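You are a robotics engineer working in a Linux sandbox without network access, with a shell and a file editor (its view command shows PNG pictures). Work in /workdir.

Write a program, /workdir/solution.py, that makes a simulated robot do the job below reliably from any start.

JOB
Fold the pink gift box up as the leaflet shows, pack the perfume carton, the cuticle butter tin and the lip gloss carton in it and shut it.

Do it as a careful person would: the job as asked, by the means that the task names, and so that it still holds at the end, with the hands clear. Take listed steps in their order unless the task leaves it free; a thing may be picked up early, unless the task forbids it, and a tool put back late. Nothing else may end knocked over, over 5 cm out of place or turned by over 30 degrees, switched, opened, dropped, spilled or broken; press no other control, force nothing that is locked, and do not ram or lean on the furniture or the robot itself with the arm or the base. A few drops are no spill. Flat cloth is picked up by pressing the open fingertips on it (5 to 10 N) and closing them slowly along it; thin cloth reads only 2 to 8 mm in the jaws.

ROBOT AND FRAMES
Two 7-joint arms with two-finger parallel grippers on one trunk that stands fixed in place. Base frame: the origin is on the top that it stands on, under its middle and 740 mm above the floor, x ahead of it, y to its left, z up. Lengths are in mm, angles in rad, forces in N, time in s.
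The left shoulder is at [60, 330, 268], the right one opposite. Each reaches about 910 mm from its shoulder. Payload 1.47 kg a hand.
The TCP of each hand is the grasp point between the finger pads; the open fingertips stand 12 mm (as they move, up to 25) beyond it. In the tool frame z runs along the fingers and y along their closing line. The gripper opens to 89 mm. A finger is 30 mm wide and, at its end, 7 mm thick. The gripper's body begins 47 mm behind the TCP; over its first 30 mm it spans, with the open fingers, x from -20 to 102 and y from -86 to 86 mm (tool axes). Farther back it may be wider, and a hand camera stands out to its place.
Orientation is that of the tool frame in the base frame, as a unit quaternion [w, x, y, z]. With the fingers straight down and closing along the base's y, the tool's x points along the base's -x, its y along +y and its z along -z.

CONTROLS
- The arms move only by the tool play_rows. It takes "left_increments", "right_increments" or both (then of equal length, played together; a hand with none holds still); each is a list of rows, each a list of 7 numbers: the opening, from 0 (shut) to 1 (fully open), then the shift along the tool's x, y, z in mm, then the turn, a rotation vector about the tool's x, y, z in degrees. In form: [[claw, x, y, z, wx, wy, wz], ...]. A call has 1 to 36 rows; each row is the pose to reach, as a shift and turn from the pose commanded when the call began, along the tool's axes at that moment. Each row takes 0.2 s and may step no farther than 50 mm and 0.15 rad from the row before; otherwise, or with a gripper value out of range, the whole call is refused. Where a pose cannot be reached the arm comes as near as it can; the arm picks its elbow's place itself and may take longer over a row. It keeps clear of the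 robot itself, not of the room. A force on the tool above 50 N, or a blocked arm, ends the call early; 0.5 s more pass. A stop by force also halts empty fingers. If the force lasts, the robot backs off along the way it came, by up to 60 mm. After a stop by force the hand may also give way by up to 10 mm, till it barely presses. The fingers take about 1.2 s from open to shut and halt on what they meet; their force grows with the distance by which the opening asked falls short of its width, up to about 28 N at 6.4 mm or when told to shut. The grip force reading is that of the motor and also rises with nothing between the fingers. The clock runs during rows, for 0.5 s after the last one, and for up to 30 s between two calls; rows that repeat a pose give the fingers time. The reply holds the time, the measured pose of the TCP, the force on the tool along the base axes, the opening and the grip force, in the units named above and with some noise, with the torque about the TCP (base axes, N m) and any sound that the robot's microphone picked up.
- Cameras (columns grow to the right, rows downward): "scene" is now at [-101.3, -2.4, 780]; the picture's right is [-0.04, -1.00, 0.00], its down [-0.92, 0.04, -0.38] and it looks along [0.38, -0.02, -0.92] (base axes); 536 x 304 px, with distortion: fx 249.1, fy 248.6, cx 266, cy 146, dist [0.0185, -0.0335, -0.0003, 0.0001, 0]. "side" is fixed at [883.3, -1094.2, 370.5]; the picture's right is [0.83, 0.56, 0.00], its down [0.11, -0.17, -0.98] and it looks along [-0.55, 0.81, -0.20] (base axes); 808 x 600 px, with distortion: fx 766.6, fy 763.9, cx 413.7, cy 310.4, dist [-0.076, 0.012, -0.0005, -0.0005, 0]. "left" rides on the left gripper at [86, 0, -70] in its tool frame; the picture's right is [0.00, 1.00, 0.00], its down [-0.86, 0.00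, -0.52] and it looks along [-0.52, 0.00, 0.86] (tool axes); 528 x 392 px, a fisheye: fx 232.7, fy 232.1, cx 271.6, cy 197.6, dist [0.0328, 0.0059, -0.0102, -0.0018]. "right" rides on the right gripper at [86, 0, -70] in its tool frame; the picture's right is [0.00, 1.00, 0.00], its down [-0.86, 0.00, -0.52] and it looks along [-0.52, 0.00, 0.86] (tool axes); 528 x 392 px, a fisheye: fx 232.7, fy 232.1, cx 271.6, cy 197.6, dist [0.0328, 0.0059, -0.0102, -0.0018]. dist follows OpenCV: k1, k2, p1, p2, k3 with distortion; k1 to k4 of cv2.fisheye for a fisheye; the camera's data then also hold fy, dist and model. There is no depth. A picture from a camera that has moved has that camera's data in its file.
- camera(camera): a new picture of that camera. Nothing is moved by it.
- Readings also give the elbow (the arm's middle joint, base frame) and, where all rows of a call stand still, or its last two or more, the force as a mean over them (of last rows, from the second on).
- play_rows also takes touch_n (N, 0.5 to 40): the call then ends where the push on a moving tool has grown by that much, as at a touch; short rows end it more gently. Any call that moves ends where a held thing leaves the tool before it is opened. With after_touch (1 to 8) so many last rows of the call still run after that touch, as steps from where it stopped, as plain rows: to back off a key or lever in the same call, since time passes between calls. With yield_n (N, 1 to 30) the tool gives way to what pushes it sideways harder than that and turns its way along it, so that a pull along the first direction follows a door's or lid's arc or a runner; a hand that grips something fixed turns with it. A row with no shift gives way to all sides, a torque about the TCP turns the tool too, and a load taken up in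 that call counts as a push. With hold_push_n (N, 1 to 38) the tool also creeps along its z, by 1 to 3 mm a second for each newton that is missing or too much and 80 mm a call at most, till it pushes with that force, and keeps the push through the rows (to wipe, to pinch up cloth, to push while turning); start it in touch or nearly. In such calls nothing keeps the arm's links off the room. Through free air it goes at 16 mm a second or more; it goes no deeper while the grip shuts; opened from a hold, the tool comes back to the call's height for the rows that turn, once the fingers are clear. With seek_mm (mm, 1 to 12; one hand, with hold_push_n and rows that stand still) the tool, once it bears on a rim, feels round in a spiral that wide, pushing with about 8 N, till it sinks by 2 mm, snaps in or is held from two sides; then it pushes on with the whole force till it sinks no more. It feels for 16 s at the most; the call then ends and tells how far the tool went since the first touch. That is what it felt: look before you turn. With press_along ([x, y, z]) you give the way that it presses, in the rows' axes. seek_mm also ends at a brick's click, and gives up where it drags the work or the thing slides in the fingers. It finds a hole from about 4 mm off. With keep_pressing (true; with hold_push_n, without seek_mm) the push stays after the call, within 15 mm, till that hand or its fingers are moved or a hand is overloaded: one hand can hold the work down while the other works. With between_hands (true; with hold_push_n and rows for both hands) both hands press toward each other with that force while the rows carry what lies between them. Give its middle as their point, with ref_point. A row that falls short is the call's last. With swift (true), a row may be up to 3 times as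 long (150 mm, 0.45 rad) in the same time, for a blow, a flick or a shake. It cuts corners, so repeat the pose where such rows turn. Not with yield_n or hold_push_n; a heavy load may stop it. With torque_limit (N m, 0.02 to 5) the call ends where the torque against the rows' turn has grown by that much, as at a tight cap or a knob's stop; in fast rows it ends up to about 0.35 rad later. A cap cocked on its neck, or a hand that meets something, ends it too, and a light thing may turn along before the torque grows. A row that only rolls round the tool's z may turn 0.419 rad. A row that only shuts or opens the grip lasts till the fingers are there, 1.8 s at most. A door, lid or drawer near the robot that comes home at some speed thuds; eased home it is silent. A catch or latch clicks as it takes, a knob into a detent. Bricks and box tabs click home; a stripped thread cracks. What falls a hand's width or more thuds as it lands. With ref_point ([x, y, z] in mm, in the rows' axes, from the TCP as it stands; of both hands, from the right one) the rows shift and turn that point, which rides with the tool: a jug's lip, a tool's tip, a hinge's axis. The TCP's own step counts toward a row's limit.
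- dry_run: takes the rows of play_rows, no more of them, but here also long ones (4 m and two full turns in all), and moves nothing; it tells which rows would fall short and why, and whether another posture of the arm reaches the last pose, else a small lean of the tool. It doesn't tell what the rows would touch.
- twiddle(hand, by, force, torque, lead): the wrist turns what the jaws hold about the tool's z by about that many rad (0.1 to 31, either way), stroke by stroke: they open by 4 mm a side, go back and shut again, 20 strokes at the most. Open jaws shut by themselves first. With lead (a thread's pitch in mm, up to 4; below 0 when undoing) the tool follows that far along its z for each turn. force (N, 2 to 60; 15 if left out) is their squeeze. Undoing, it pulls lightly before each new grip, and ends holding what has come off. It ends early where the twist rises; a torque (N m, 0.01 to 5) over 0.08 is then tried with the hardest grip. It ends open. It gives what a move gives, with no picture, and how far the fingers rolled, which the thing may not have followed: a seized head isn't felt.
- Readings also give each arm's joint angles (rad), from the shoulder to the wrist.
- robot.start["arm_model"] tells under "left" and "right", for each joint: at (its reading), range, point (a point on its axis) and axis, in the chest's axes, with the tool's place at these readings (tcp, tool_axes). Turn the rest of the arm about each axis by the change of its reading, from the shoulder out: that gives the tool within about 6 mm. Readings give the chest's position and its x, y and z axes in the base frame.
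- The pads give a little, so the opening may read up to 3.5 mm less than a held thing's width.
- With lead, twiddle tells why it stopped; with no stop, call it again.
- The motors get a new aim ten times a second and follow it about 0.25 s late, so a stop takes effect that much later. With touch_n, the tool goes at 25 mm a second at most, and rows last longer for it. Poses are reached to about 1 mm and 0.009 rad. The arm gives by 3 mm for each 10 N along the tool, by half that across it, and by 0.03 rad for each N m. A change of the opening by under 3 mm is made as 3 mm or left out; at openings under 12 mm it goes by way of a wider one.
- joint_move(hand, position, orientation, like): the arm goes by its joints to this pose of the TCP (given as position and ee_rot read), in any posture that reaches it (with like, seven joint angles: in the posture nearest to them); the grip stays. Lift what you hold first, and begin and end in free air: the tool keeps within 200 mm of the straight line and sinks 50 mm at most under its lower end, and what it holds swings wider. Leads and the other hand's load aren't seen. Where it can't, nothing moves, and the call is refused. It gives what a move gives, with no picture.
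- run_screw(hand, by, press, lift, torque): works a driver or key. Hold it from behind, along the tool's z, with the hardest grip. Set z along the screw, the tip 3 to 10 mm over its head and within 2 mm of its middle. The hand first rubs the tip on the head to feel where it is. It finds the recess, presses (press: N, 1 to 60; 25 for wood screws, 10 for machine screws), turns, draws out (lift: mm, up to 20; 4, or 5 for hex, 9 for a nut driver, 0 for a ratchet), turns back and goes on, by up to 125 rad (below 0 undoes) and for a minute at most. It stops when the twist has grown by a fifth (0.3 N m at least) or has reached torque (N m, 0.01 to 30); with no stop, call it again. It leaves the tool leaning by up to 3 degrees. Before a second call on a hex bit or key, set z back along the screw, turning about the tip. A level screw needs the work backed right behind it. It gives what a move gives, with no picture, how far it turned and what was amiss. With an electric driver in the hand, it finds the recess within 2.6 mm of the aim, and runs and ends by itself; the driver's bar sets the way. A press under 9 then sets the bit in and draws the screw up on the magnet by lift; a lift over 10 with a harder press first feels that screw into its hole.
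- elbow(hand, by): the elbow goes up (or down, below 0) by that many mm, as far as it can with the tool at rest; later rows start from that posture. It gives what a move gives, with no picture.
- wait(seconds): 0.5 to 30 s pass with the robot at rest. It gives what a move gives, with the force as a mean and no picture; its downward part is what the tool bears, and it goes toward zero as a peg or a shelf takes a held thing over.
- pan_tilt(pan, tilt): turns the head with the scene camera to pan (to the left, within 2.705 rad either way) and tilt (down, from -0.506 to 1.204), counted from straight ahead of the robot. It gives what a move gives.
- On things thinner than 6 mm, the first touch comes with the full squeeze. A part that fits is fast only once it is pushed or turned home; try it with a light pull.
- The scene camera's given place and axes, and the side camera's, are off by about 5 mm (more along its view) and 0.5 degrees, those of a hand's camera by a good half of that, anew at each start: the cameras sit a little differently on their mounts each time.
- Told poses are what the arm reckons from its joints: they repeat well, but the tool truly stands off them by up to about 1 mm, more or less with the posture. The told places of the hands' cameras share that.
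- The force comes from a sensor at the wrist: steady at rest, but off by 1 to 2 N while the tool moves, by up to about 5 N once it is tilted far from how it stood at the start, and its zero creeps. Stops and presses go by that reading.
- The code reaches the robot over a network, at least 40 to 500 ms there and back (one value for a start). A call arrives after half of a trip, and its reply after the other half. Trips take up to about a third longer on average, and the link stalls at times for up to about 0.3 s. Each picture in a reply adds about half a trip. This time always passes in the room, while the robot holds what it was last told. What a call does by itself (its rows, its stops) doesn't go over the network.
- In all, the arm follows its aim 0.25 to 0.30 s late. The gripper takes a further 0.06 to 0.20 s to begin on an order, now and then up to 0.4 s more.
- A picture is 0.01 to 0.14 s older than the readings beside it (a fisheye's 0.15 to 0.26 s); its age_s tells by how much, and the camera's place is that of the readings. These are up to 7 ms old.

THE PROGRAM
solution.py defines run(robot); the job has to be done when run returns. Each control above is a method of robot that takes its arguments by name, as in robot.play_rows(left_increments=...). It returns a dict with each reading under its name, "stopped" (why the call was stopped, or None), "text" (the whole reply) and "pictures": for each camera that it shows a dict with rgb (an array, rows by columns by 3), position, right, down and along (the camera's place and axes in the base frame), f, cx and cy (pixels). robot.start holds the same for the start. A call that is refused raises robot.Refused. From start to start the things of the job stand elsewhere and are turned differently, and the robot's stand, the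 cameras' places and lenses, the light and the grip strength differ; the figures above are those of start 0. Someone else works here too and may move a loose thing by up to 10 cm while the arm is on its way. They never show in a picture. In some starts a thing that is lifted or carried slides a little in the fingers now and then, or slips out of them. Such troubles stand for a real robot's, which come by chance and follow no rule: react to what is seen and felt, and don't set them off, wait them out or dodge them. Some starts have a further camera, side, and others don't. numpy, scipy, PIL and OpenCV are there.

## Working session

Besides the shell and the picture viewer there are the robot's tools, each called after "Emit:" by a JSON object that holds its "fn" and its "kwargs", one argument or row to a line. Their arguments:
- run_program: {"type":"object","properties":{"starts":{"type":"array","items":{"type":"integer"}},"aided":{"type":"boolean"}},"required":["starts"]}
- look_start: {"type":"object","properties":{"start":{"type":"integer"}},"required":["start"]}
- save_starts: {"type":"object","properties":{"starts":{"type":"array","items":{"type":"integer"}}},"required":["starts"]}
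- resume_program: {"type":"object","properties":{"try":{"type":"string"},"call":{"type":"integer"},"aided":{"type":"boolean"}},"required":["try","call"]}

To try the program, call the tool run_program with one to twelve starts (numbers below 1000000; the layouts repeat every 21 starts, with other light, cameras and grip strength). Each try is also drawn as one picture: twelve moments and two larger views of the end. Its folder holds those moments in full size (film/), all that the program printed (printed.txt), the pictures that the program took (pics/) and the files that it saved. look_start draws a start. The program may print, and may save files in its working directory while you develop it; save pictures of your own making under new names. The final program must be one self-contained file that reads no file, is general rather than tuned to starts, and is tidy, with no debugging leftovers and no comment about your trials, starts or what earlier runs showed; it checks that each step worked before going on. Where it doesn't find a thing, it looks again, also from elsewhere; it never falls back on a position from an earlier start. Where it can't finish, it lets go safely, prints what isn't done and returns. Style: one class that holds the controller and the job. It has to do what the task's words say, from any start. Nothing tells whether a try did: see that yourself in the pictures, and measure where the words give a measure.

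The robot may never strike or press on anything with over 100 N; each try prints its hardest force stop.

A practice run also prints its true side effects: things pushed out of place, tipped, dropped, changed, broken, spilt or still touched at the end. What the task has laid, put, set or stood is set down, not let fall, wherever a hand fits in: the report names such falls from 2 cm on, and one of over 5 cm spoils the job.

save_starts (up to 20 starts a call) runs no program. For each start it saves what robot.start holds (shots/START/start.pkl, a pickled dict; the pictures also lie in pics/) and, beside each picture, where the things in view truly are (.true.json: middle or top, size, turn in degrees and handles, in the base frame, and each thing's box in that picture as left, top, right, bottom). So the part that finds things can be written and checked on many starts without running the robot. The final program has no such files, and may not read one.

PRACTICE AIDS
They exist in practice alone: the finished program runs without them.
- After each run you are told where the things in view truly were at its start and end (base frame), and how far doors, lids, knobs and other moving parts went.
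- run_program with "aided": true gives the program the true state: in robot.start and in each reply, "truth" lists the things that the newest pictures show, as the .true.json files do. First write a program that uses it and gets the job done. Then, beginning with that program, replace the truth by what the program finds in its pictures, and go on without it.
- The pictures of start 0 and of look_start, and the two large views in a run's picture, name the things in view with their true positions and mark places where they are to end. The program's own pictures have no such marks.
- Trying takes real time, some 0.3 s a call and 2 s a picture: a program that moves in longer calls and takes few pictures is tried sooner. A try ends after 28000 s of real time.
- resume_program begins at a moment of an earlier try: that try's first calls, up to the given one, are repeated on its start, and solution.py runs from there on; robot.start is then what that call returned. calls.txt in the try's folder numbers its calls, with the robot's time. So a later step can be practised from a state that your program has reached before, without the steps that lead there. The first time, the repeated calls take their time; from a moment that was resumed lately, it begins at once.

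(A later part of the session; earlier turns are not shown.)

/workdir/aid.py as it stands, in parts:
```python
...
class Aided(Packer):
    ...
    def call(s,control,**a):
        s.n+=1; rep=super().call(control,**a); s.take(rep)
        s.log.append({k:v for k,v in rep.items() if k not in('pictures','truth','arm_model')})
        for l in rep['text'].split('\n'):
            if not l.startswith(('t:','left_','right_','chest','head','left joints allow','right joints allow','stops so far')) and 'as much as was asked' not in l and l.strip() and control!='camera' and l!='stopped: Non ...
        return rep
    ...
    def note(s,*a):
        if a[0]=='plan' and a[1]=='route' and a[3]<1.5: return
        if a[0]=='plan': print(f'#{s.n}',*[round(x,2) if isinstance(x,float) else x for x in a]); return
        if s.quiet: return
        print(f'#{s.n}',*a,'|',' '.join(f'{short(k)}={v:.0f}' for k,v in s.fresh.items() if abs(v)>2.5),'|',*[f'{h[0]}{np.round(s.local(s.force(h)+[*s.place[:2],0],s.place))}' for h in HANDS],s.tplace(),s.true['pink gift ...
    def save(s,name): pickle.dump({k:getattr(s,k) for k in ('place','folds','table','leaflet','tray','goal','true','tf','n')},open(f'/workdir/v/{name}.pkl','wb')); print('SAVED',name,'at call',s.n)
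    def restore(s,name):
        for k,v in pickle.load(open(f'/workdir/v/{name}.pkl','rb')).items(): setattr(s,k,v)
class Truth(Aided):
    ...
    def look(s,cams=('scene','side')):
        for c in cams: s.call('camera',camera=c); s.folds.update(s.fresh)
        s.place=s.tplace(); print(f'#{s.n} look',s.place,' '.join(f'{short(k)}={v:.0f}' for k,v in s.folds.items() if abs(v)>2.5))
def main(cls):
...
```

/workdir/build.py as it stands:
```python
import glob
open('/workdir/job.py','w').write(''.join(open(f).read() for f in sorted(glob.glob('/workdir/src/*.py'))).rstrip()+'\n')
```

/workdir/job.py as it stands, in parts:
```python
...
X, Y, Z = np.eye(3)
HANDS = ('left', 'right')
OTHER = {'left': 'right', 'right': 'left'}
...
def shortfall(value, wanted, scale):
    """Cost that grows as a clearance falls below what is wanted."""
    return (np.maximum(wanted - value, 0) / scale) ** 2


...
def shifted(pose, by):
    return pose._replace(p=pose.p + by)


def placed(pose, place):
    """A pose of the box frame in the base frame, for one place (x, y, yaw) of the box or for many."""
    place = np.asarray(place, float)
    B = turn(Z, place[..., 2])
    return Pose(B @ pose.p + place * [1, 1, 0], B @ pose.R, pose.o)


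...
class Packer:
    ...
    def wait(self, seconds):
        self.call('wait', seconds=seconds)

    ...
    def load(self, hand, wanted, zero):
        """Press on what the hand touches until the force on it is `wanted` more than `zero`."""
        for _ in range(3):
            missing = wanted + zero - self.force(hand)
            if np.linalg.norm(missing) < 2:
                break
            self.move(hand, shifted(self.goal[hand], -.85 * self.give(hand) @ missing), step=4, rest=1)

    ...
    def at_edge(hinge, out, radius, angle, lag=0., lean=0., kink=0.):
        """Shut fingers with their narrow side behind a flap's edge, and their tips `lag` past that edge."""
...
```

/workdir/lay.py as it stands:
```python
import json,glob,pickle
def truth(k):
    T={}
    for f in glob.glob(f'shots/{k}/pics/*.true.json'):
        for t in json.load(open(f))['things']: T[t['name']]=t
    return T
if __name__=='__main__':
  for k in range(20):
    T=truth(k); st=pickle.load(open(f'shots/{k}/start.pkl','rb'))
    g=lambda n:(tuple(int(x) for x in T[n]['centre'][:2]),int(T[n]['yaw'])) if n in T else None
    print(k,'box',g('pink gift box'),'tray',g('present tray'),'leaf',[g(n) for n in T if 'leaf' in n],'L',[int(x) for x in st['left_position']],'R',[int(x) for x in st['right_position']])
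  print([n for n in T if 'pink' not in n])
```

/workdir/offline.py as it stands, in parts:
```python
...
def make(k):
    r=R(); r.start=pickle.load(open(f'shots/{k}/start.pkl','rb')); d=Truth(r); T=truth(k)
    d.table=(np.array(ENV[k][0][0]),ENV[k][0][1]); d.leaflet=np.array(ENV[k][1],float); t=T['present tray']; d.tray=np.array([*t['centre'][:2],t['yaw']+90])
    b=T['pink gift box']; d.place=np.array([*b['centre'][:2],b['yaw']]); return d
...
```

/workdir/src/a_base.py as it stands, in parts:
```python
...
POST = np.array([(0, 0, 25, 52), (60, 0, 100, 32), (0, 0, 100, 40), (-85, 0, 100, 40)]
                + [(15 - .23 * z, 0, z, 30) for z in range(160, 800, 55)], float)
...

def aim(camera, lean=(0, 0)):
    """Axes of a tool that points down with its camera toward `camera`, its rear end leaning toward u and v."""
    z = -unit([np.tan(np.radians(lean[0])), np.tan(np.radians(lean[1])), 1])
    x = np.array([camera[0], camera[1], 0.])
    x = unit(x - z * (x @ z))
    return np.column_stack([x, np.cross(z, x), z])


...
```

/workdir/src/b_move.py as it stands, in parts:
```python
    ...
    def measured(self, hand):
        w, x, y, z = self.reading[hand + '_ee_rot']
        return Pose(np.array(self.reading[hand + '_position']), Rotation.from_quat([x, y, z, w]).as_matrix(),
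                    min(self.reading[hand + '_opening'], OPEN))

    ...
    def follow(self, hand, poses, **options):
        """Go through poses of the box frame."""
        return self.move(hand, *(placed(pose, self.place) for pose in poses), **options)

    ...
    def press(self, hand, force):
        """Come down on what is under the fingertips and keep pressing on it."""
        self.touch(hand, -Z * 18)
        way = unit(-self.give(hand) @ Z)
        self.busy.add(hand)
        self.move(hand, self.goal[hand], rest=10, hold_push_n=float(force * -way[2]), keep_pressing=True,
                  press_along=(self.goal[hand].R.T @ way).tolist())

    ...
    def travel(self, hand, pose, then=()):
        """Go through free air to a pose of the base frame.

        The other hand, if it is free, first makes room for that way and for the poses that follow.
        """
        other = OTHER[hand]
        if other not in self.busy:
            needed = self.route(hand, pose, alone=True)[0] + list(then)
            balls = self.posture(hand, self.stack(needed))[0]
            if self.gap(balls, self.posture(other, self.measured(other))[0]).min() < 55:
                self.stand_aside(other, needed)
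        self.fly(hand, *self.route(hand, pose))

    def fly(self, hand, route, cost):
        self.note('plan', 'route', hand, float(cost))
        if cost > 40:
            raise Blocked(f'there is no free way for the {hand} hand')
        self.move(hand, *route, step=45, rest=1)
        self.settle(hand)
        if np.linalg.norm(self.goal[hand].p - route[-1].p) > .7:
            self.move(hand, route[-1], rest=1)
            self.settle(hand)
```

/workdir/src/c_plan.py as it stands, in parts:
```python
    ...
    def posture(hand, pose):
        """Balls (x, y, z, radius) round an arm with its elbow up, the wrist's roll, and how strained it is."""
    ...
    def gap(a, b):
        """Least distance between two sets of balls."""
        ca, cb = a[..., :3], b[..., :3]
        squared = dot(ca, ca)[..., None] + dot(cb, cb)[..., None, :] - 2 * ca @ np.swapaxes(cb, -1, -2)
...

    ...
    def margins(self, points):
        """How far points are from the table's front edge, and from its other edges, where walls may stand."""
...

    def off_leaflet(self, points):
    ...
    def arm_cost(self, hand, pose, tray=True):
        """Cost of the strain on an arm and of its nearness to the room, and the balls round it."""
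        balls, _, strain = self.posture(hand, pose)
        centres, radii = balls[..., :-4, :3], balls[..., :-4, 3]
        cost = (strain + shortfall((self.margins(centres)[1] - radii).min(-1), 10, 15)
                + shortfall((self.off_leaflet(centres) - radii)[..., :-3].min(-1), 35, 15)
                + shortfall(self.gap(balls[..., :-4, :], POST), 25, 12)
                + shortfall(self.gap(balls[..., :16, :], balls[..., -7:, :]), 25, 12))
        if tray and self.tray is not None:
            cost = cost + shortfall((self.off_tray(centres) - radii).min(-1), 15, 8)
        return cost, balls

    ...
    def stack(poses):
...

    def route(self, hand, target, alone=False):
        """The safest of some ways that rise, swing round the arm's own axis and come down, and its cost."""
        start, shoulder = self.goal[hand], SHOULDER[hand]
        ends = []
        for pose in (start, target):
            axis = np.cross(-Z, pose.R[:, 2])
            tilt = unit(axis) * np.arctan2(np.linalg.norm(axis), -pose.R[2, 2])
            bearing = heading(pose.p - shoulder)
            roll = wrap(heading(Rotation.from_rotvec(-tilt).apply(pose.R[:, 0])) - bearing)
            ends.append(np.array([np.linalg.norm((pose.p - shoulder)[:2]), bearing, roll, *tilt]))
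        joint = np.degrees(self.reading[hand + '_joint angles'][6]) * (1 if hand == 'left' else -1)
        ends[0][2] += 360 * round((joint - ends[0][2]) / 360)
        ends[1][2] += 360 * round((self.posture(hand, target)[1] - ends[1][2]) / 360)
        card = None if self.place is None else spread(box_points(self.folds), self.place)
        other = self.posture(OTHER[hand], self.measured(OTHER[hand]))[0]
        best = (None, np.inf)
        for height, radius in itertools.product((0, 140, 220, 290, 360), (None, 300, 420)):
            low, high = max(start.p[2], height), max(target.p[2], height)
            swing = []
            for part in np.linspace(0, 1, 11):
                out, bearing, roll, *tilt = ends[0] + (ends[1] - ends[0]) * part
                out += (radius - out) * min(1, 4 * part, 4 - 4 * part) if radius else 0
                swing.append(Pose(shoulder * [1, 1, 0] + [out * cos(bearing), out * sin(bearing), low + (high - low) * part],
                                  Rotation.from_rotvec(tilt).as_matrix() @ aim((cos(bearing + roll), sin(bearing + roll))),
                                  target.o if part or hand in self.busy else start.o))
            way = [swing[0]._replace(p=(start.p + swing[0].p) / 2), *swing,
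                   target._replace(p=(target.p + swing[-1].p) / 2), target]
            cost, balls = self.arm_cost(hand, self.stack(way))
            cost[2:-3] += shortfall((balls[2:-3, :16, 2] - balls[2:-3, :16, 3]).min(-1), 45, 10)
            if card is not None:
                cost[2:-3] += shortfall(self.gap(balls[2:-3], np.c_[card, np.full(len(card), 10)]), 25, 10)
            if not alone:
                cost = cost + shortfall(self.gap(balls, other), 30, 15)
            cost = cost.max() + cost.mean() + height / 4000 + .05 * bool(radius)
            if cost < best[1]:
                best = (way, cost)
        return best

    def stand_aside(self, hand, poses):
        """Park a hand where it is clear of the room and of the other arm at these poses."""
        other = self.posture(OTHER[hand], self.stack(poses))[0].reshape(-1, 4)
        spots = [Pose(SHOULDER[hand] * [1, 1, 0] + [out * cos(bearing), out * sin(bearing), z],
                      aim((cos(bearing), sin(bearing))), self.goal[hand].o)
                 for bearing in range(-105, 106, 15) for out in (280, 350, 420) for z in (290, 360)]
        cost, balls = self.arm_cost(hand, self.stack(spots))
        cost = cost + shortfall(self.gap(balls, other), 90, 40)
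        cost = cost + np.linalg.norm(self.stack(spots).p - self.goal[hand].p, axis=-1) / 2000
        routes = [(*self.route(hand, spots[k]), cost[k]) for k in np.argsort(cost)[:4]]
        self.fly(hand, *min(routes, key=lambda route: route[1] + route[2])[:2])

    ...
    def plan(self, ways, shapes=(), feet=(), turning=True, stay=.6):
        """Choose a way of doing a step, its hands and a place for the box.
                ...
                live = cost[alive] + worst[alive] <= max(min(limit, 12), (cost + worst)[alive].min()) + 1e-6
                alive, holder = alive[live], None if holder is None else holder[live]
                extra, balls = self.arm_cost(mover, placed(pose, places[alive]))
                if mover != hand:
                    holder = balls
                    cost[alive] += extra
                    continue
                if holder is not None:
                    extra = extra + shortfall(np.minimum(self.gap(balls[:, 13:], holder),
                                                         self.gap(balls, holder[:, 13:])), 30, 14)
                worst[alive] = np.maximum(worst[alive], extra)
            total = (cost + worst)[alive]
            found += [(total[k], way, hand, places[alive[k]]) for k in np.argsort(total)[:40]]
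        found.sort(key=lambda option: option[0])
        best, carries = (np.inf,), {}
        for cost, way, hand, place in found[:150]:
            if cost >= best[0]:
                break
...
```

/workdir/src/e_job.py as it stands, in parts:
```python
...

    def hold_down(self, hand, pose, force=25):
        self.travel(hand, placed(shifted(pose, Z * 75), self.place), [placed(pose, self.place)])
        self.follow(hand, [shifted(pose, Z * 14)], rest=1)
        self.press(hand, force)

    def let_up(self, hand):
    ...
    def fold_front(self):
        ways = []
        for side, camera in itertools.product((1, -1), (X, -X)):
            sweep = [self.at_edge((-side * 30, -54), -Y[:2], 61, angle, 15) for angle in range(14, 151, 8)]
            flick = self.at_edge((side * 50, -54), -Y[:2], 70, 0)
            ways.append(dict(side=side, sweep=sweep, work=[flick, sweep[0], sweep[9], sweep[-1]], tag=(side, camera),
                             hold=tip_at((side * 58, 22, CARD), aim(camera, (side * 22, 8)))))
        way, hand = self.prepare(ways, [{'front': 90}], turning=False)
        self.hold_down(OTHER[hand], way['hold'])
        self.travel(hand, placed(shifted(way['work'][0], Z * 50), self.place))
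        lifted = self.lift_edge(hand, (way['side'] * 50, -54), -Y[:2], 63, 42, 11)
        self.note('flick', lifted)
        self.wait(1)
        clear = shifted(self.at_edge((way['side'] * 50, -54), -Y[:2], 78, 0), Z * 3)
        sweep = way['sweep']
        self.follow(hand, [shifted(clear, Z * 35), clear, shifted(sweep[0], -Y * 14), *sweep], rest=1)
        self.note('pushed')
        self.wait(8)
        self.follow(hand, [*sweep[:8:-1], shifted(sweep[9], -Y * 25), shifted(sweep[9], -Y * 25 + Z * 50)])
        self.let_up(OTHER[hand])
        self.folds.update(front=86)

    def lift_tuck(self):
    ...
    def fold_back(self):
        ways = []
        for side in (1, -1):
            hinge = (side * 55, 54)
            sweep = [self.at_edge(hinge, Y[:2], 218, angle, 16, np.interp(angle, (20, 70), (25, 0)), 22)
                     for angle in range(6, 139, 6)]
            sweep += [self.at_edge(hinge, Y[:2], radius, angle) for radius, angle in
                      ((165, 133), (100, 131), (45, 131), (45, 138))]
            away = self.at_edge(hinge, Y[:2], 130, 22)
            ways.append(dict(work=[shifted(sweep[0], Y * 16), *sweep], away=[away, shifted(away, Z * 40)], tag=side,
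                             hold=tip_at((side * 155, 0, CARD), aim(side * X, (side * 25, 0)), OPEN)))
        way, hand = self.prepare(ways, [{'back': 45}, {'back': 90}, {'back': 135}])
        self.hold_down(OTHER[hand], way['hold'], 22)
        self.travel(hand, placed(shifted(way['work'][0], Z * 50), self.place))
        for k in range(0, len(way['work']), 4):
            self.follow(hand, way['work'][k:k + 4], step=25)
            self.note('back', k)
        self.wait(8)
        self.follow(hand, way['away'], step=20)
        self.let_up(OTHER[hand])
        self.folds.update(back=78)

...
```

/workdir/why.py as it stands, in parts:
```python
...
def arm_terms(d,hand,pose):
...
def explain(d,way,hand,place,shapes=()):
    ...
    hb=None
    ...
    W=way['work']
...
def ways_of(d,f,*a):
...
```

Emit:
{"fn": "run_program", "kwargs": {
  "starts": [9],
  "aided": true
}}

```text
start 9: the program ran to its end; ended at 116 s after 46 calls; force stops 0; side effects: gift lid is still touched; picture: runs/032_start9/film.png
truly, at the start (base frame, mm): pink gift box middle [184.0, -114.0, 2.0], turned 56.0 degrees; perfume carton middle [505.0, 158.0, 13.0], turned -65.0 degrees; pink gift box inside top [181.0, -111.0, 3.0], turned 56.0 degrees; cuticle butter tin middle [432.0, 125.0, 13.0], turned -65.0 degrees; lip gloss carton middle [569.0, 187.0, 13.0], turned -65.0 degrees; pink gift box right front ear middle [318.0, -66.0, 2.0], turned to -0.0 degrees (shut 90.0, open 0.0); present tray middle [496.0, 154.0, 5.0], turned -65.0 degrees; pink gift box front wall middle [255.0, -161.0, 2.0], turned to 0.0 degrees (shut 90.0, open 0.0); pink gift box right outer wall middle [254.0, -10.0, 2.0], turned to -0.0 degrees (shut 90.0, open 0.0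); pink gift box right wall top middle [273.0, 19.0, 2.0], turned to 0.0 degrees (shut 90.0, open 0.0); pink gift box right inner wall middle [292.0, 48.0, 2.0], turned to 0.0 degrees (shut 90.0, open 0.0); pink gift box left front ear middle [191.0, -255.0, 2.0], turned to -0.0 degrees (shut 90.0, open 0.0); pink gift box right back ear middle [178.0, 28.0, 2.0], turned to 0.0 degrees (shut 90.0, open 0.0); pink gift box back wall middle [113.0, -66.0, 2.0], turned to -0.0 degrees (shut 90.0, open 0.0); pink gift box left outer wall middle [115.0, -218.0, 2.0], turned to -0.0 degrees (shut 90.0, open 0.0)
truly, at the end (base frame, mm): pink gift box middle [186.0, -150.0, 2.0], turned 75.0 degrees; perfume carton middle [505.0, 158.0, 13.0], turned -65.0 degrees; pink gift box inside top [182.0, -148.0, 3.0], turned 75.0 degrees; cuticle butter tin middle [432.0, 125.0, 13.0], turned -65.0 degrees; lip gloss carton middle [569.0, 187.0, 13.0], turned -65.0 degrees; pink gift box lid middle [22.0, -105.0, 1.0], turned to 0.1 degrees (shut 90.0, open 0.0); pink gift box left lid wing middle [-6.0, -207.0, 2.0], turned to 0.2 degrees (shut 90.0, open 0.0); pink gift box back wall middle [103.0, -127.0, 2.0], turned to 0.1 degrees (shut 90.0, open 0.0); pink gift box tuck flap middle [-55.0, -84.0, 2.0], turned to 0.1 degrees (shut 90.0, open 0.0); pink gift box left back ear middle [75.0, -237.0, 2.0], turned to 0.2 degrees (shut 90.0, open 0.0); pink gift box right lid wing middle [50.0, -4.0, 2.0], turned to 0.2 degrees (shut 90.0, open 0.0); pink gift box right back ear middle [134.0, -18.0, 2.0], turned to 0.2 degrees (shut 90.0, open 0.0); pink gift box left outer wall middle [153.0, -270.0, 2.0], turned to 0.1 degrees (shut 90.0, open 0.0); pink gift box left wall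 top middle [144.0, -304.0, 2.0], turned to 0.0 degrees (shut 90.0, open 0.0); pink gift box front wall middle [241.0, -164.0, 33.0], turned to 84.6 degrees (shut 90.0, open 0.0); pink gift box left inner wall middle [135.0, -337.0, 2.0], turned to -0.0 degrees (shut 90.0, open 0.0)
truly, parts that move: pink gift box right front ear turns from 90 (shut) to 0 (open) degrees: -0 at the start, -18.3 to 0.2 on the way, -6.7 at the end; pink gift box front wall turns from 90 (shut) to 0 (open) degrees: 0 at the start, 0 to 143 on the way, 84.6 at the end; pink gift box right outer wall turns from 90 (shut) to 0 (open) degrees: -0 at the start, -0 to 0.2 on the way, 0.2 at the end; pink gift box right wall top turns from 90 (shut) to 0 (open) degrees: 0 at the start, 0 to 0 on the way, 0 at the end; pink gift box right inner wall turns from 90 (shut) to 0 (open) degrees: 0 at the start, 0 to 0 on the way, 0 at the end; pink gift box left front ear turns from 90 (shut) to 0 (open) degrees: -0 at the start, -18.3 to 0.1 on the way, -6.7 at the end; pink gift box right back ear turns from 90 (shut) to 0 (open) degrees: 0 at the start, 0 to 0.2 on the way, 0.2 at the end; pink gift box back wall turns from 90 (shut) to 0 (open) degrees: -0 at the start, -0 to 0.4 on the way, 0.1 at the end
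[-74.  60.  41.] [496. 154.  25.]
#2 look [ 184. -114.   56.] 
#2 plan 4.11 right [ 210. -100.   56.] (1, array([1., 0., 0.]))
#2 plan route right 14.23
#3 plan route left 5.63
#11 look [ 214. -100.   56.] 
#11 plan 4.03 right [ 214. -100.   56.] (1, array([1., 0., 0.]))
#16 plan route right 4.39
#22 flick True | front=40 | l[-3.  3. 26.] r[ -2. -11.   4.] [212. -99.  55.] 0
#24 pushed | front=142 fe+=-13 fe-=-13 | l[-3.  3. 27.] r[-2. -6. 10.] [211. -98.  55.] 0
#29 look [211. -97.  55.] front=84 fe+=-7 fe-=-7
SAVED s9a at call 29
#29 plan 0.8 right [ 185. -150.   75.] (-45, array([-0., -1., -0.]), 15)
#29 plan route right 3.82
#40 look [ 186. -150.   75.] front=85 fe+=-7 fe-=-7
#40 plan 0.0 right [ 186. -150.   75.] (-45, array([-0., -1., -0.]), 15)
#40 plan route right 14.69
#46 plan route right 41.97
BLOCKED 46 there is no free way for the right hand [[0.86, 0.42, 0.7, 2.37, 0.38, 0.3, 0.83], [0.8, -0.49, -0.44, 2.28, -0.21, 1.32, 0.2]]
         ~^^^    d.lift_tuck(); d.look(); d.save('s9b')  File "/workdir/job.py", line 657, in lift_tuck    ~~~~~~~~~~~^^^^^^^^^^^^^^^^^^^^^^^^^^^^^^^^^^^^^^^^^^^^^^^^^^^^^^^^^^^    self.fly(hand, *self.route(hand, pose))
```

```bash
cd /workdir && python - <<'E'
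s=open('src/c_plan.py').read()
s=s.replace('''    def route(self, hand, target, alone=False):
        """The safest of some ways that rise, swing round the arm's own axis and come down, and its cost."""
''','''    def route(self, hand, target, other=None):
        """The safest of some ways that rise, swing round the arm's own axis and come down, and its cost.

        `other` is the pose of the other hand, if that counts as being in the way.
        """
''')
s=s.replace('''        other = self.posture(OTHER[hand], self.measured(OTHER[hand]))[0]
        best = (None, np.inf)
''','''        other = other and self.posture(OTHER[hand], other)[0]
        best = (None, np.inf)
''')
s=s.replace('''            way = [swing[0]._replace(p=(start.p + swing[0].p) / 2), *swing,
                   target._replace(p=(target.p + swing[-1].p) / 2), target]
            cost, balls = self.arm_cost(hand, self.stack(way))
            cost[2:-3] += shortfall((balls[2:-3, :16, 2] - balls[2:-3, :16, 3]).min(-1), 45, 10)
            if card is not None:
                cost[2:-3] += shortfall(self.gap(balls[2:-3], np.c_[card, np.full(len(card), 10)]), 25, 10)
            if not alone:
                cost = cost + shortfall(self.gap(balls, other), 30, 15)
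            cost = cost.max() + cost.mean() + height / 4000 + .05 * bool(radius)
            if cost < best[1]:
                best = (way, cost)
''','''            way = [start, swing[0]._replace(p=(start.p + swing[0].p) / 2), *swing,
                   target._replace(p=(target.p + swing[-1].p) / 2), target]
            cost, balls = self.arm_cost(hand, self.stack(way))
            cost[3:-3] += shortfall((balls[3:-3, :16, 2] - balls[3:-3, :16, 3]).min(-1), 45, 10)
            if card is not None:
                cost[3:-3] += shortfall(self.gap(balls[3:-3], np.c_[card, np.full(len(card), 10)]), 25, 10)
            if other is not None:
                cost = cost + shortfall(self.gap(balls, other), 30, 15)
            cost = np.maximum(cost - np.maximum(*(cost[k] * np.linspace(1 + k, -k, len(cost)) for k in (0, -1))), 0)
            cost = cost.max() + cost.mean() + height / 4000 + .05 * bool(radius)
            if cost < best[1]:
                best = (way[1:], cost)
''')
s=s.replace("routes = [(*self.route(hand, spots[k]), cost[k]) for k in np.argsort(cost)[:4]]","routes = [(*self.route(hand, spots[k], self.measured(OTHER[hand])), cost[k]) for k in np.argsort(cost)[:4]]")
open('src/c_plan.py','w').write(s)
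s=open('src/b_move.py').read()
s=s.replace("needed = self.route(hand, pose, alone=True)[0] + list(then)","needed = self.route(hand, pose)[0] + list(then)")
s=s.replace("self.fly(hand, *self.route(hand, pose))","self.fly(hand, *self.route(hand, pose, self.measured(other)))")
s=s.replace("if cost > 40:","if cost > 25:")
open('src/b_move.py','w').write(s)
s=open('src/e_job.py').read()
s=s.replace('''    def hold_down(self, hand, pose, force=25):
        self.travel(hand, placed(shifted(pose, Z * 75), self.place), [placed(pose, self.place)])
        self.follow(hand, [shifted(pose, Z * 14)], rest=1)
        self.press(hand, force)
''','''    def take_places(self, hand, start, hold, force=25):
        """Bring one hand to the pose where its work starts, and hold the box down with the other one."""
        holder = OTHER[hand]
        above = {hand: placed(start, self.place), holder: placed(shifted(hold, Z * 75), self.place)}
        first = max(HANDS, key=lambda h: self.route(h, above[h], above[OTHER[h]])[1] + .5 * (h == holder))
        self.travel(first, above[first], [placed(hold, self.place)] * (first == holder))
        self.busy.add(first)
        if first == hand:
            self.travel(holder, above[holder])
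        self.follow(holder, [shifted(hold, Z * 14)], rest=1)
        self.press(holder, force)
        if first == holder:
            self.travel(hand, above[hand])
        self.busy.discard(hand)
''')
import re
s=s.replace("""        self.hold_down(OTHER[hand], way['hold'])
        self.travel(hand, placed(shifted(way['work'][0], Z * 50), self.place))
""","""        self.take_places(hand, shifted(way['work'][0], Z * 50), way['hold'])
""")
s=s.replace("""        self.hold_down(OTHER[hand], way['hold'], 22)
        self.travel(hand, placed(shifted(way['work'][0], Z * 50), self.place))
""","""        self.take_places(hand, shifted(way['work'][0], Z * 50), way['hold'], 22)
""")
s=s.replace("""        self.hold_down(OTHER[hand], way['hold'])
        self.travel(hand, placed(entry, self.place))
""","""        self.take_places(hand, entry, way['hold'])
""")
s=s.replace("""        self.hold_down(OTHER[hand], way['hold'])
        self.travel(hand, placed(shifted(flick, Z * 50), self.place))
""","""        self.take_places(hand, shifted(flick, Z * 50), way['hold'])
""")
s=s.replace("""        self.hold_down(OTHER[hand], way['hold'])
        self.travel(hand, placed(shifted(way['work'][0], Z * 30), self.place))
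""","""        self.take_places(hand, shifted(way['work'][0], Z * 30), way['hold'])
""")
assert 'hold_down' not in s
open('src/e_job.py','w').write(s)
E
python build.py; cat > solution.py <<'E'
import sys; sys.path.insert(0,'/workdir')
from aid import *
@main(Truth)
def run(d):
    d.restore('s9a')
    d.lift_tuck(); d.look(); d.save('s9b')
    d.fold_back(); d.look(); d.save('s9c')
E
```

```text
(no output)
```

Emit:
{"fn": "resume_program", "kwargs": {
  "try": "032_start9",
  "call": 29,
  "aided": true
}}

```text
start 9: the program ran to its end; ended at 104 s after 11 calls; force stops 0; side effects: none; picture: runs/033_start9/film.png
truly, at the start (base frame, mm): pink gift box middle [184.0, -114.0, 2.0], turned 56.0 degrees; perfume carton middle [505.0, 158.0, 13.0], turned -65.0 degrees; pink gift box inside top [181.0, -111.0, 3.0], turned 56.0 degrees; cuticle butter tin middle [432.0, 125.0, 13.0], turned -65.0 degrees; lip gloss carton middle [569.0, 187.0, 13.0], turned -65.0 degrees; pink gift box right front ear middle [318.0, -66.0, 2.0], turned to -0.0 degrees (shut 90.0, open 0.0); present tray middle [496.0, 154.0, 5.0], turned -65.0 degrees; pink gift box front wall middle [255.0, -161.0, 2.0], turned to 0.0 degrees (shut 90.0, open 0.0); pink gift box right outer wall middle [254.0, -10.0, 2.0], turned to -0.0 degrees (shut 90.0, open 0.0); pink gift box right wall top middle [273.0, 19.0, 2.0], turned to 0.0 degrees (shut 90.0, open 0.0); pink gift box right inner wall middle [292.0, 48.0, 2.0], turned to 0.0 degrees (shut 90.0, open 0.0); pink gift box left front ear middle [191.0, -255.0, 2.0], turned to -0.0 degrees (shut 90.0, open 0.0); pink gift box right back ear middle [178.0, 28.0, 2.0], turned to 0.0 degrees (shut 90.0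, open 0.0); pink gift box back wall middle [113.0, -66.0, 2.0], turned to -0.0 degrees (shut 90.0, open 0.0); pink gift box left outer wall middle [115.0, -218.0, 2.0], turned to -0.0 degrees (shut 90.0, open 0.0)
truly, at the end (base frame, mm): pink gift box middle [185.0, -149.0, 2.0], turned 75.0 degrees; perfume carton middle [505.0, 158.0, 13.0], turned -65.0 degrees; pink gift box inside top [181.0, -148.0, 3.0], turned 75.0 degrees; cuticle butter tin middle [432.0, 125.0, 13.0], turned -65.0 degrees; lip gloss carton middle [569.0, 187.0, 13.0], turned -65.0 degrees; pink gift box front wall middle [240.0, -164.0, 33.0], turned to 84.6 degrees (shut 90.0, open 0.0); pink gift box left front ear middle [213.0, -274.0, 31.0], turned to -6.7 degrees (shut 90.0, open 0.0); pink gift box right front ear middle [273.0, -55.0, 31.0], turned to -6.7 degrees (shut 90.0, open 0.0); pink gift box left outer wall middle [152.0, -270.0, 2.0], turned to 0.1 degrees (shut 90.0, open 0.0); present tray middle [496.0, 154.0, 5.0], turned -65.0 degrees; pink gift box left wall top middle [143.0, -303.0, 2.0], turned to 0.0 degrees (shut 90.0, open 0.0); pink gift box right inner wall middle [236.0, 38.0, 2.0], turned to 0.0 degrees (shut 90.0, open 0.0); pink gift box right outer wall middle [218.0, -29.0, 2.0], turned to 0.1 degrees (shut 90.0, open 0.0); pink gift box left inner wall middle [134.0, -336.0, 2.0], turned to -0.0 degrees (shut 90.0, open 0.0); pink gift box right wall top middle [227.0, 5.0, 2.0], turned to 0.0 degrees (shut 90.0, open 0.0); pink gift box back wall middle [103.0, -126.0, 2.0], turned to 0.0 degrees (shut 90.0, open 0.0)
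truly, parts that move: pink gift box right front ear turns from 90 (shut) to 0 (open) degrees: -0 at the start, -18.3 to 0.2 on the way, -6.7 at the end; pink gift box front wall turns from 90 (shut) to 0 (open) degrees: 0 at the start, 0 to 143 on the way, 84.6 at the end; pink gift box right outer wall turns from 90 (shut) to 0 (open) degrees: -0 at the start, -0 to 0.1 on the way, 0.1 at the end; pink gift box right wall top turns from 90 (shut) to 0 (open) degrees: 0 at the start, 0 to 0 on the way, 0 at the end; pink gift box right inner wall turns from 90 (shut) to 0 (open) degrees: 0 at the start, 0 to 0 on the way, 0 at the end; pink gift box left front ear turns from 90 (shut) to 0 (open) degrees: -0 at the start, -18.3 to 0.1 on the way, -6.7 at the end; pink gift box right back ear turns from 90 (shut) to 0 (open) degrees: 0 at the start, 0 to 0.1 on the way, 0.1 at the end; pink gift box back wall turns from 90 (shut) to 0 (open) degrees: -0 at the start, -0 to -0 on the way, 0 at the end
#29 plan 0.8 right [ 185. -150.   75.] (-45, array([-0., -1., -0.]), 15)
#29 plan route right 3.72
#38 look [ 185. -149.   75.] front=85 fe+=-7 fe-=-7
#38 plan 0.0 right [ 185. -149.   75.] (-45, array([-0., -1., -0.]), 15)
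#40 plan route right 28.44
BLOCKED 40 there is no free way for the right hand [[0.12, -0.45, 0.3, 2.07, 0.13, 1.51, -0.13], [0.8, -0.5, -0.44, 2.28, -0.21, 1.31, 0.19]]
         ~^^^    d.lift_tuck(); d.look(); d.save('s9b')  File "/workdir/job.py", line 669, in lift_tuck    ~~~~~~~~~~~~~~~~^^^^^^^^^^^^^^^^^^^^^^^^^^^^^^^^^^^^^^^^^^^^^^^^^^^^    self.travel(first, above[first], [placed(hold, self.place)] * (first == holder))
```

```bash
cd /workdir && cat >> why.py <<'E'
def from_log(name,run,call=-1):
    d=make(9); d.restore(name); d.reading=[l for l in pickle.load(open(f'runs/{run}/log.pkl','rb')) if 'left_position' in l][call]
    d.goal={h:d.measured(h) for h in HANDS}; return d
def show_route(d,hand,target,other=None):
    way,c=d.route(hand,target,other); print('cost',c)
    ob=other and d.posture(OTHER[hand],other)[0]
    for P in way: t,b=arm_terms(d,hand,P); print(t,other and int(d.gap(b,ob)))
E
python - <<'E'
from why import *
d=from_log('s9a','033_start9'); d.place=np.array([185,-149,75.])
ways,sh=ways_of(d,d.lift_tuck)
c,way,hand,place,carry=d.plan(ways,sh); print(c,hand,place,way['tag'])
explain(d,way,hand,d.place)
show_route(d,'right',placed(shifted(way['work'][0],Z*50),d.place),d.measured('left'))
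E
```

```text
0.0021423949082297242 right [ 185. -149.   75.] (-45, array([-0., -1., -0.]), 15)
box [0.] feet 59.0 wall 342.0 leaf 51.0 tray 109.0
 hold {'p': array([  19.8, -145. ,   25.6]), 'strain': 0.0, 'roll': 45, 'wall': 151, 'leaf': -36, 'post': 43, 'own': 288, 'tray': 314, 'cost': 0.0}
  0 {'p': array([-115.8, -115. ,   27.1]), 'strain': 0.0, 'roll': 35, 'wall': 269, 'leaf': 52, 'post': 24, 'own': 160, 'tray': 458, 'cost': 0.0} gap (78, 41) edge 372
  1 {'p': array([ -95.2, -120.5,   73.4]), 'strain': 0.0, 'roll': 38, 'wall': 266, 'leaf': 91, 'post': 31, 'own': 146, 'tray': 459, 'cost': 0.0} gap (65, 33) edge 353
cost 28.28659723519032
{'p': array([ 398.2, -239.9,  289.7]), 'strain': 0.0, 'roll': 0, 'wall': 183, 'leaf': 451, 'post': 267, 'own': 247, 'tray': 363, 'cost': 0.0} 268
{'p': array([ 398.2, -239.9,  289.7]), 'strain': 0.0, 'roll': 0, 'wall': 183, 'leaf': 451, 'post': 267, 'own': 247, 'tray': 363, 'cost': 0.0} 268
{'p': array([ 367.1, -177.8,  274.7]), 'strain': 0.0, 'roll': 3, 'wall': 183, 'leaf': 455, 'post': 274, 'own': 235, 'tray': 312, 'cost': 0.0} 204
{'p': array([ 325.2, -124.4,  259.8]), 'strain': 0.0, 'roll': 7, 'wall': 187, 'leaf': 452, 'post': 252, 'own': 223, 'tray': 278, 'cost': 0.0} 148
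{'p': array([274.4, -81.4, 244.8]), 'strain': 0.0, 'roll': 10, 'wall': 184, 'leaf': 388, 'post': 210, 'own': 213, 'tray': 265, 'cost': 0.0} 101
{'p': array([217.3, -50.1, 229.8]), 'strain': 0.0, 'roll': 14, 'wall': 183, 'leaf': 322, 'post': 152, 'own': 203, 'tray': 275, 'cost': 0.0} 114
{'p': array([156.5, -31.3, 214.8]), 'strain': 0.0, 'roll': 17, 'wall': 186, 'leaf': 252, 'post': 95, 'own': 193, 'tray': 302, 'cost': 0.0} 172
{'p': array([ 94.5, -25.3, 199.9]), 'strain': 0.0, 'roll': 21, 'wall': 194, 'leaf': 194, 'post': 50, 'own': 185, 'tray': 340, 'cost': 0.0} 135
{'p': array([ 34.1, -31.7, 184.9]), 'strain': 0.0, 'roll': 24, 'wall': 207, 'leaf': 150, 'post': 3, 'own': 178, 'tray': 384, 'cost': 3.3} 148
{'p': array([-22.5, -49.7, 169.9]), 'strain': 0.0, 'roll': 28, 'wall': 223, 'leaf': 120, 'post': -17, 'own': 172, 'tray': 430, 'cost': 12.3} 202
{'p': array([-73.1, -78. , 155. ]), 'strain': 0.0, 'roll': 32, 'wall': 243, 'leaf': 107, 'post': -3, 'own': 166, 'tray': 461, 'cost': 5.6} 254
{'p': array([-115.8, -115. ,  140. ]), 'strain': 0.0, 'roll': 35, 'wall': 265, 'leaf': 109, 'post': 47, 'own': 162, 'tray': 458, 'cost': 0.0} 302
{'p': array([-115.8, -115. ,  108.5]), 'strain': 0.0, 'roll': 35, 'wall': 268, 'leaf': 93, 'post': 44, 'own': 161, 'tray': 458, 'cost': 0.0} 303
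{'p': array([-115.8, -115. ,   77.1]), 'strain': 0.0, 'roll': 35, 'wall': 269, 'leaf': 77, 'post': 30, 'own': 161, 'tray': 458, 'cost': 0.0} 307
```

```bash
cd /workdir && python - <<'E'
s=open('src/a_base.py').read()
s=s.replace('''def aim(camera''','''def risk(gap, wanted):
    """Cost of a gap: slight where it is ample, and steep below what is wanted."""
    return shortfall(gap, wanted, wanted / 2) + shortfall(gap, 3 * wanted, 3 * wanted)


def aim(camera''')
open('src/a_base.py','w').write(s)
s=open('src/c_plan.py').read()
s=s.replace("""        cost = (strain + shortfall((self.margins(centres)[1] - radii).min(-1), 10, 15)
                + shortfall((self.off_leaflet(centres) - radii)[..., :-3].min(-1), 35, 15)
                + shortfall(self.gap(balls[..., :-4, :], POST), 25, 12)
                + shortfall(self.gap(balls[..., :16, :], balls[..., -7:, :]), 25, 12))
""","""        cost = (strain + risk((self.margins(centres)[1] - radii).min(-1) + 15, 25)
                + risk((self.off_leaflet(centres) - radii)[..., :-3].min(-1), 30)
                + risk(self.gap(balls[..., :-4, :], POST), 25)
                + risk(self.gap(balls[..., :16, :], balls[..., -7:, :]), 25) + shortfall(pose.p[..., 0], 120, 110))
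""")
s=s.replace("(None, 300, 420)","(None, 220, 300, 420)")
s=s.replace("cost = cost + shortfall(self.gap(balls, other), 30, 15)","cost = cost + risk(self.gap(balls, other), 30)")
s=s.replace("""                    extra = extra + shortfall(np.minimum(self.gap(balls[:, 13:], holder),
                                                         self.gap(balls, holder[:, 13:])), 30, 14)""","""                    extra = extra + risk(np.minimum(self.gap(balls[:, 13:], holder), self.gap(balls, holder[:, 13:])), 26)""")
open('src/c_plan.py','w').write(s)
E
python build.py; python offline.py 9;  python offline.py 2
```

```text
fold_front ()   4.16 right [ 210. -100.   56.] (1, array([1., 0., 0.])) left 1.0 s
lift_tuck ()   0.99 left [ 235. -125.    0.] (45, array([1., 0., 0.]), 15) left 1.1 s
fold_back ()   4.92 left [ 135. -125.  -45.] 1 left 2.4 s
fold_ear (1, -1)   1.11 right [310.  25. -45.] None left 1.3 s
fold_ear (1, 1)   0.0 right [310.  25. -45.] None None 0.7 s
raise_side (1,)   2.59 right [210.  50. -75.] None right 2.3 s
roll_side (1,)   2.14 right [ 335.  250. -120.] None right 3.4 s
fold_ear (-1, -1)   0.77 left [ 285.  200. -120.] None right 0.9 s
fold_ear (-1, 1)   1.08 left [ 210.  150. -135.] None right 0.7 s
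raise_side (-1,)   1.36 left [ 210.  150. -135.] None None 1.3 s
roll_side (-1,)   1.6 right [235.  75. 105.] None right 1.9 s
fold_front ()   32.79 right [210. 175. -94.] (1, array([1., 0., 0.])) left 0.3 s
lift_tuck ()   0.97 left [185. 200. -90.] (-45, array([-1., -0., -0.]), 15) right 2.2 s
fold_back ()   17.63 right [ 110.  -50. -150.] -1 right 4.2 s
fold_ear (1, -1)   7.44 right [210.  50. -60.] None right 4.9 s
fold_ear (1, 1)   2.09 right [ 435.  175. -180.] None right 3.5 s
raise_side (1,)   2.78 right [260. -25. -75.] None right 4.8 s
roll_side (1,)   1.33 right [ 335.  150. -105.] None right 1.3 s
fold_ear (-1, -1)   0.93 left [ 310.   50. -120.] None right 1.2 s
fold_ear (-1, 1)   0.28 left [ 310.   50. -120.] None None 1.0 s
raise_side (-1,)   1.07 left [ 310.   50. -120.] None None 2.1 s
roll_side (-1,)   1.76 right [235.  50. 105.] None right 1.9 s
```

Emit:
{"fn": "resume_program", "kwargs": {
  "try": "032_start9",
  "call": 29,
  "aided": true
}}

```text
start 9: the program ran to its end; ended at 190 s after 52 calls; force stops 0; side effects: gift flap is still touched; gift right inner is still touched; picture: runs/034_start9/film.png
truly, at the start (base frame, mm): pink gift box middle [184.0, -114.0, 2.0], turned 56.0 degrees; perfume carton middle [505.0, 158.0, 13.0], turned -65.0 degrees; pink gift box inside top [181.0, -111.0, 3.0], turned 56.0 degrees; cuticle butter tin middle [432.0, 125.0, 13.0], turned -65.0 degrees; lip gloss carton middle [569.0, 187.0, 13.0], turned -65.0 degrees; pink gift box right front ear middle [318.0, -66.0, 2.0], turned to -0.0 degrees (shut 90.0, open 0.0); present tray middle [496.0, 154.0, 5.0], turned -65.0 degrees; pink gift box front wall middle [255.0, -161.0, 2.0], turned to 0.0 degrees (shut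 90.0, open 0.0); pink gift box right outer wall middle [254.0, -10.0, 2.0], turned to -0.0 degrees (shut 90.0, open 0.0); pink gift box right wall top middle [273.0, 19.0, 2.0], turned to 0.0 degrees (shut 90.0, open 0.0); pink gift box right inner wall middle [292.0, 48.0, 2.0], turned to 0.0 degrees (shut 90.0, open 0.0); pink gift box left front ear middle [191.0, -255.0, 2.0], turned to -0.0 degrees (shut 90.0, open 0.0); pink gift box right back ear middle [178.0, 28.0, 2.0], turned to 0.0 degrees (shut 90.0, open 0.0); pink gift box back wall middle [113.0, -66.0, 2.0], turned to -0.0 degrees (shut 90.0, open 0.0); pink gift box left outer wall middle [115.0, -218.0, 2.0], turned to -0.0 degrees (shut 90.0, open 0.0)
truly, at the end (base frame, mm): pink gift box middle [135.0, -128.0, 2.0], turned -45.0 degrees; perfume carton middle [505.0, 158.0, 13.0], turned -65.0 degrees; pink gift box inside top [137.0, -125.0, 3.0], turned -45.0 degrees; cuticle butter tin middle [432.0, 125.0, 13.0], turned -65.0 degrees; lip gloss carton middle [569.0, 187.0, 13.0], turned -65.0 degrees; pink gift box right wall top middle [248.0, -240.0, 1.0], turned to -0.7 degrees (shut 90.0, open 0.0); pink gift box right inner wall middle [273.0, -264.0, 1.0], turned to 0.7 degrees (shut 90.0, open 0.0); pink gift box right outer wall middle [224.0, -215.0, 2.0], turned to -0.0 degrees (shut 90.0, open 0.0); pink gift box tuck flap middle [83.0, -180.0, 144.0], turned to 29.4 degrees (shut 90.0, open 0.0); pink gift box right back ear middle [242.0, -180.0, 27.0], turned to 0.2 degrees (shut 90.0, open 0.0); pink gift box right front ear middle [174.0, -250.0, 31.0], turned to -6.7 degrees (shut 90.0, open 0.0); pink gift box right lid wing middle [200.0, -211.0, 95.0], turned to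 0.3 degrees (shut 90.0, open 0.0); pink gift box lid middle [125.0, -137.0, 95.0], turned to 9.0 degrees (shut 90.0, open 0.0); pink gift box front wall middle [95.0, -168.0, 33.0], turned to 84.5 degrees (shut 90.0, open 0.0); pink gift box back wall middle [161.0, -101.0, 28.0], turned to 121.8 degrees (shut 90.0, open 0.0); pink gift box left lid wing middle [50.0, -63.0, 95.0], turned to 0.1 degrees (shut 90.0, open 0.0)
truly, parts that move: pink gift box right front ear turns from 90 (shut) to 0 (open) degrees: -0 at the start, -6.7 to -0 on the way, -6.7 at the end; pink gift box front wall turns from 90 (shut) to 0 (open) degrees: 0 at the start, 0 to 89.8 on the way, 84.5 at the end; pink gift box right outer wall turns from 90 (shut) to 0 (open) degrees: -0 at the start, -1.9 to 0.3 on the way, -0 at the end; pink gift box right wall top turns from 90 (shut) to 0 (open) degrees: 0 at the start, -0.8 to 0.5 on the way, -0.7 at the end; pink gift box right inner wall turns from 90 (shut) to 0 (open) degrees: 0 at the start, 0 to 1.2 on the way, 0.7 at the end; pink gift box left front ear turns from 90 (shut) to 0 (open) degrees: -0 at the start, -6.7 to -0 on the way, -6.7 at the end; pink gift box right back ear turns from 90 (shut) to 0 (open) degrees: 0 at the start, 0 to 0.2 on the way, 0.2 at the end; pink gift box back wall turns from 90 (shut) to 0 (open) degrees: -0 at the start, -0 to 121.8 on the way, 121.8 at the end
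#29 plan 0.99 left [ 235. -125.    0.] (45, array([1., 0., 0.]), 15)
#29 plan route right 3.72
#39 look [ 235. -126.    0.] front=85 fe+=-7 fe-=-7
#39 plan 0.05 left [ 235. -126.    0.] (45, array([1., 0., 0.]), 15)
#50 flick True | tuck=47 front=84 | l[-1. 11.  7.] r[-2.  0. 25.] [ 237. -127.    1.] 0
#55 look [ 234. -131.    1.] front=84 tuck=23 fe+=-7 fe-=-7
SAVED s9b at call 55
#55 plan 4.94 left [ 135. -125.  -45.] 1
#66 look [ 135. -127.  -45.] front=85 tuck=23 fe+=-7 fe-=-7
#66 plan 3.9 left [ 135. -127.  -45.] 1
#76 back 0 | tuck=31 fe+=-7 lid=6 front=84 back=6 | l[-1.  0. -1.] r[-4.  1. 23.] [ 135. -127.  -45.] 0
#77 back 4 | tuck=32 fe+=-7 lid=13 front=84 back=24 | l[-0.  1. -1.] r[-4.  1. 22.] [ 135. -127.  -45.] 0
#78 back 8 | tuck=33 fe+=-7 lid=13 front=84 back=48 | l[-0.  1. -0.] r[-4.  1. 22.] [ 135. -127.  -45.] 0
#79 back 12 | tuck=32 fe+=-7 lid=11 front=84 back=73 | l[-0.  1.  1.] r[-4.  1. 22.] [ 135. -127.  -45.] 0
#80 back 16 | tuck=30 fe+=-7 lid=10 back=98 front=84 | l[-0.  1.  0.] r[-4.  1. 22.] [ 135. -128.  -45.] 0
   ! 81 left hand out of reach, approached as far as the arm can: row 4 (row 4: the arm would meet the other arm; short by 7.0 mm and 0.0 rad)
BLOCKED 81 the left hand fell short [[0.58, 0.54, 1.05, 1.78, -0.51, 1.13, 2.58], [0.68, -0.2, -0.54, 2.96, 0.41, 0.64, 0.57]]
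         ~^^^    d.fold_back(); d.look(); d.save('s9c')  File "/workdir/job.py", line 695, in fold_back    ~~~~~~~~~~~^^^^^^^^^^^^^^^^^^^^^^^^^^^^^^^^^^^^^    return self.move(hand, *(placed(pose, self.place) for pose in poses), **options)
```

View /workdir/runs/034_start9/film.png

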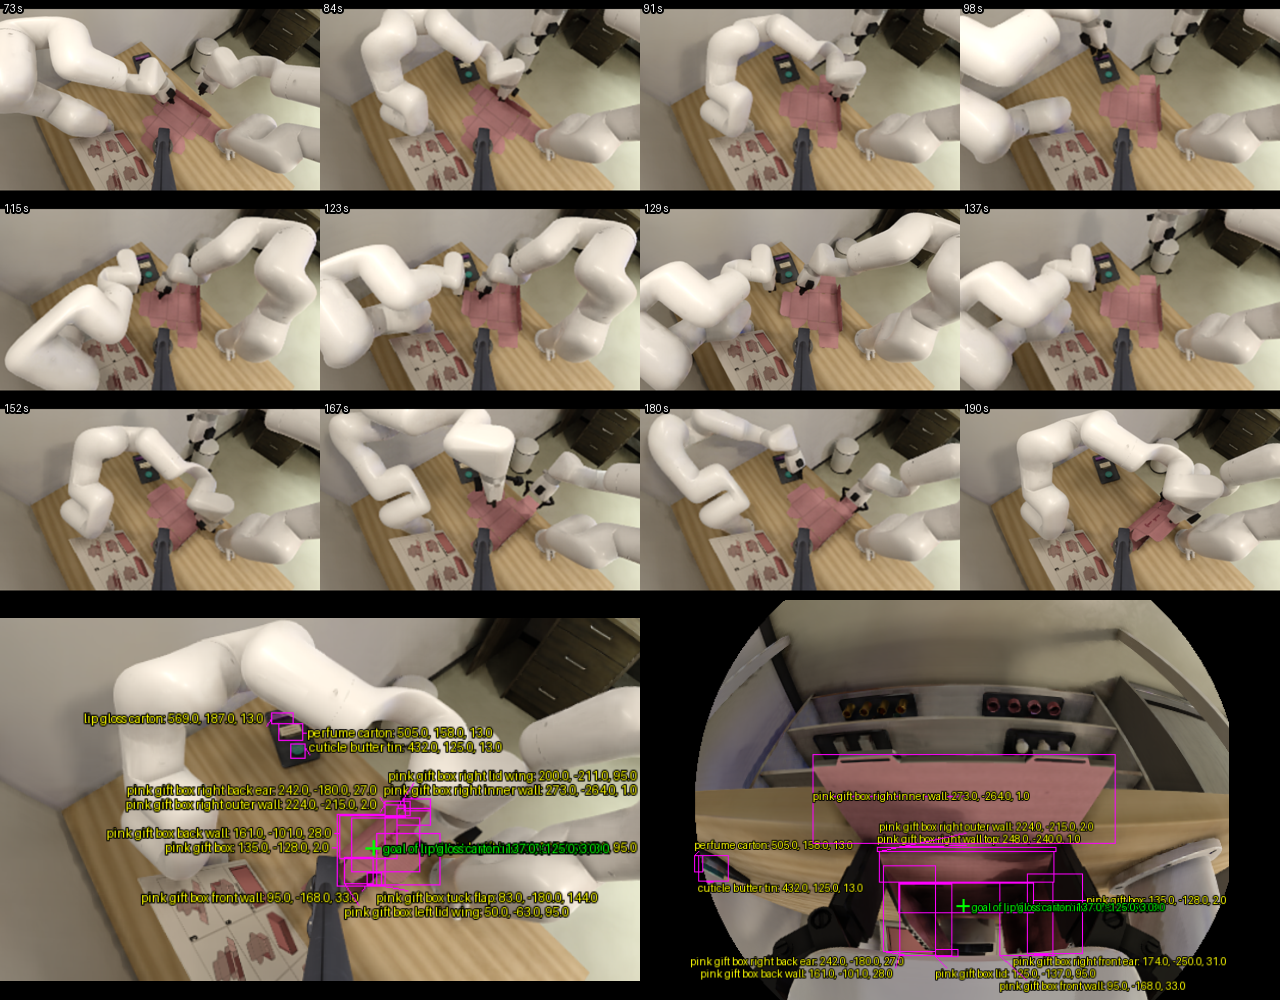

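```bash
cd /workdir && cat > solution.py <<'E'
import sys; sys.path.insert(0,'/workdir')
from aid import *
@main(Truth)
def run(d):
    d.restore('s9b'); d.goal={h:d.measured(h) for h in HANDS}; d.place=np.array([135,-128,-45.]); d.goal['left']=d.goal['left']._replace(o=0)
    P=lambda a: d.at_edge((55,54),Y[:2],218,a,16,0,22)
    d.call('camera',camera='scene'); d.note('start')
    first=True
    for T in (0,8,30,60,120):
        if not first: d.follow('left',[P(a) for a in range(72,115,6)],step=25,rest=1)
        first=False; d.note('pushed')
        while T>0: d.wait(min(T,30)); T-=30; d.note('wait')
        d.follow('left',[P(a) for a in range(114,40,-6)],step=30,rest=1); d.note('released')
        d.wait(5); d.note('5s')
        d.follow('left',[P(a) for a in range(48,72,6)],step=30)
    d.follow('left',[P(a) for a in range(66,30,-6)],step=30)
    for k in range(3): d.wait(30); d.note('rest')
E
```

```text
(no output)
```

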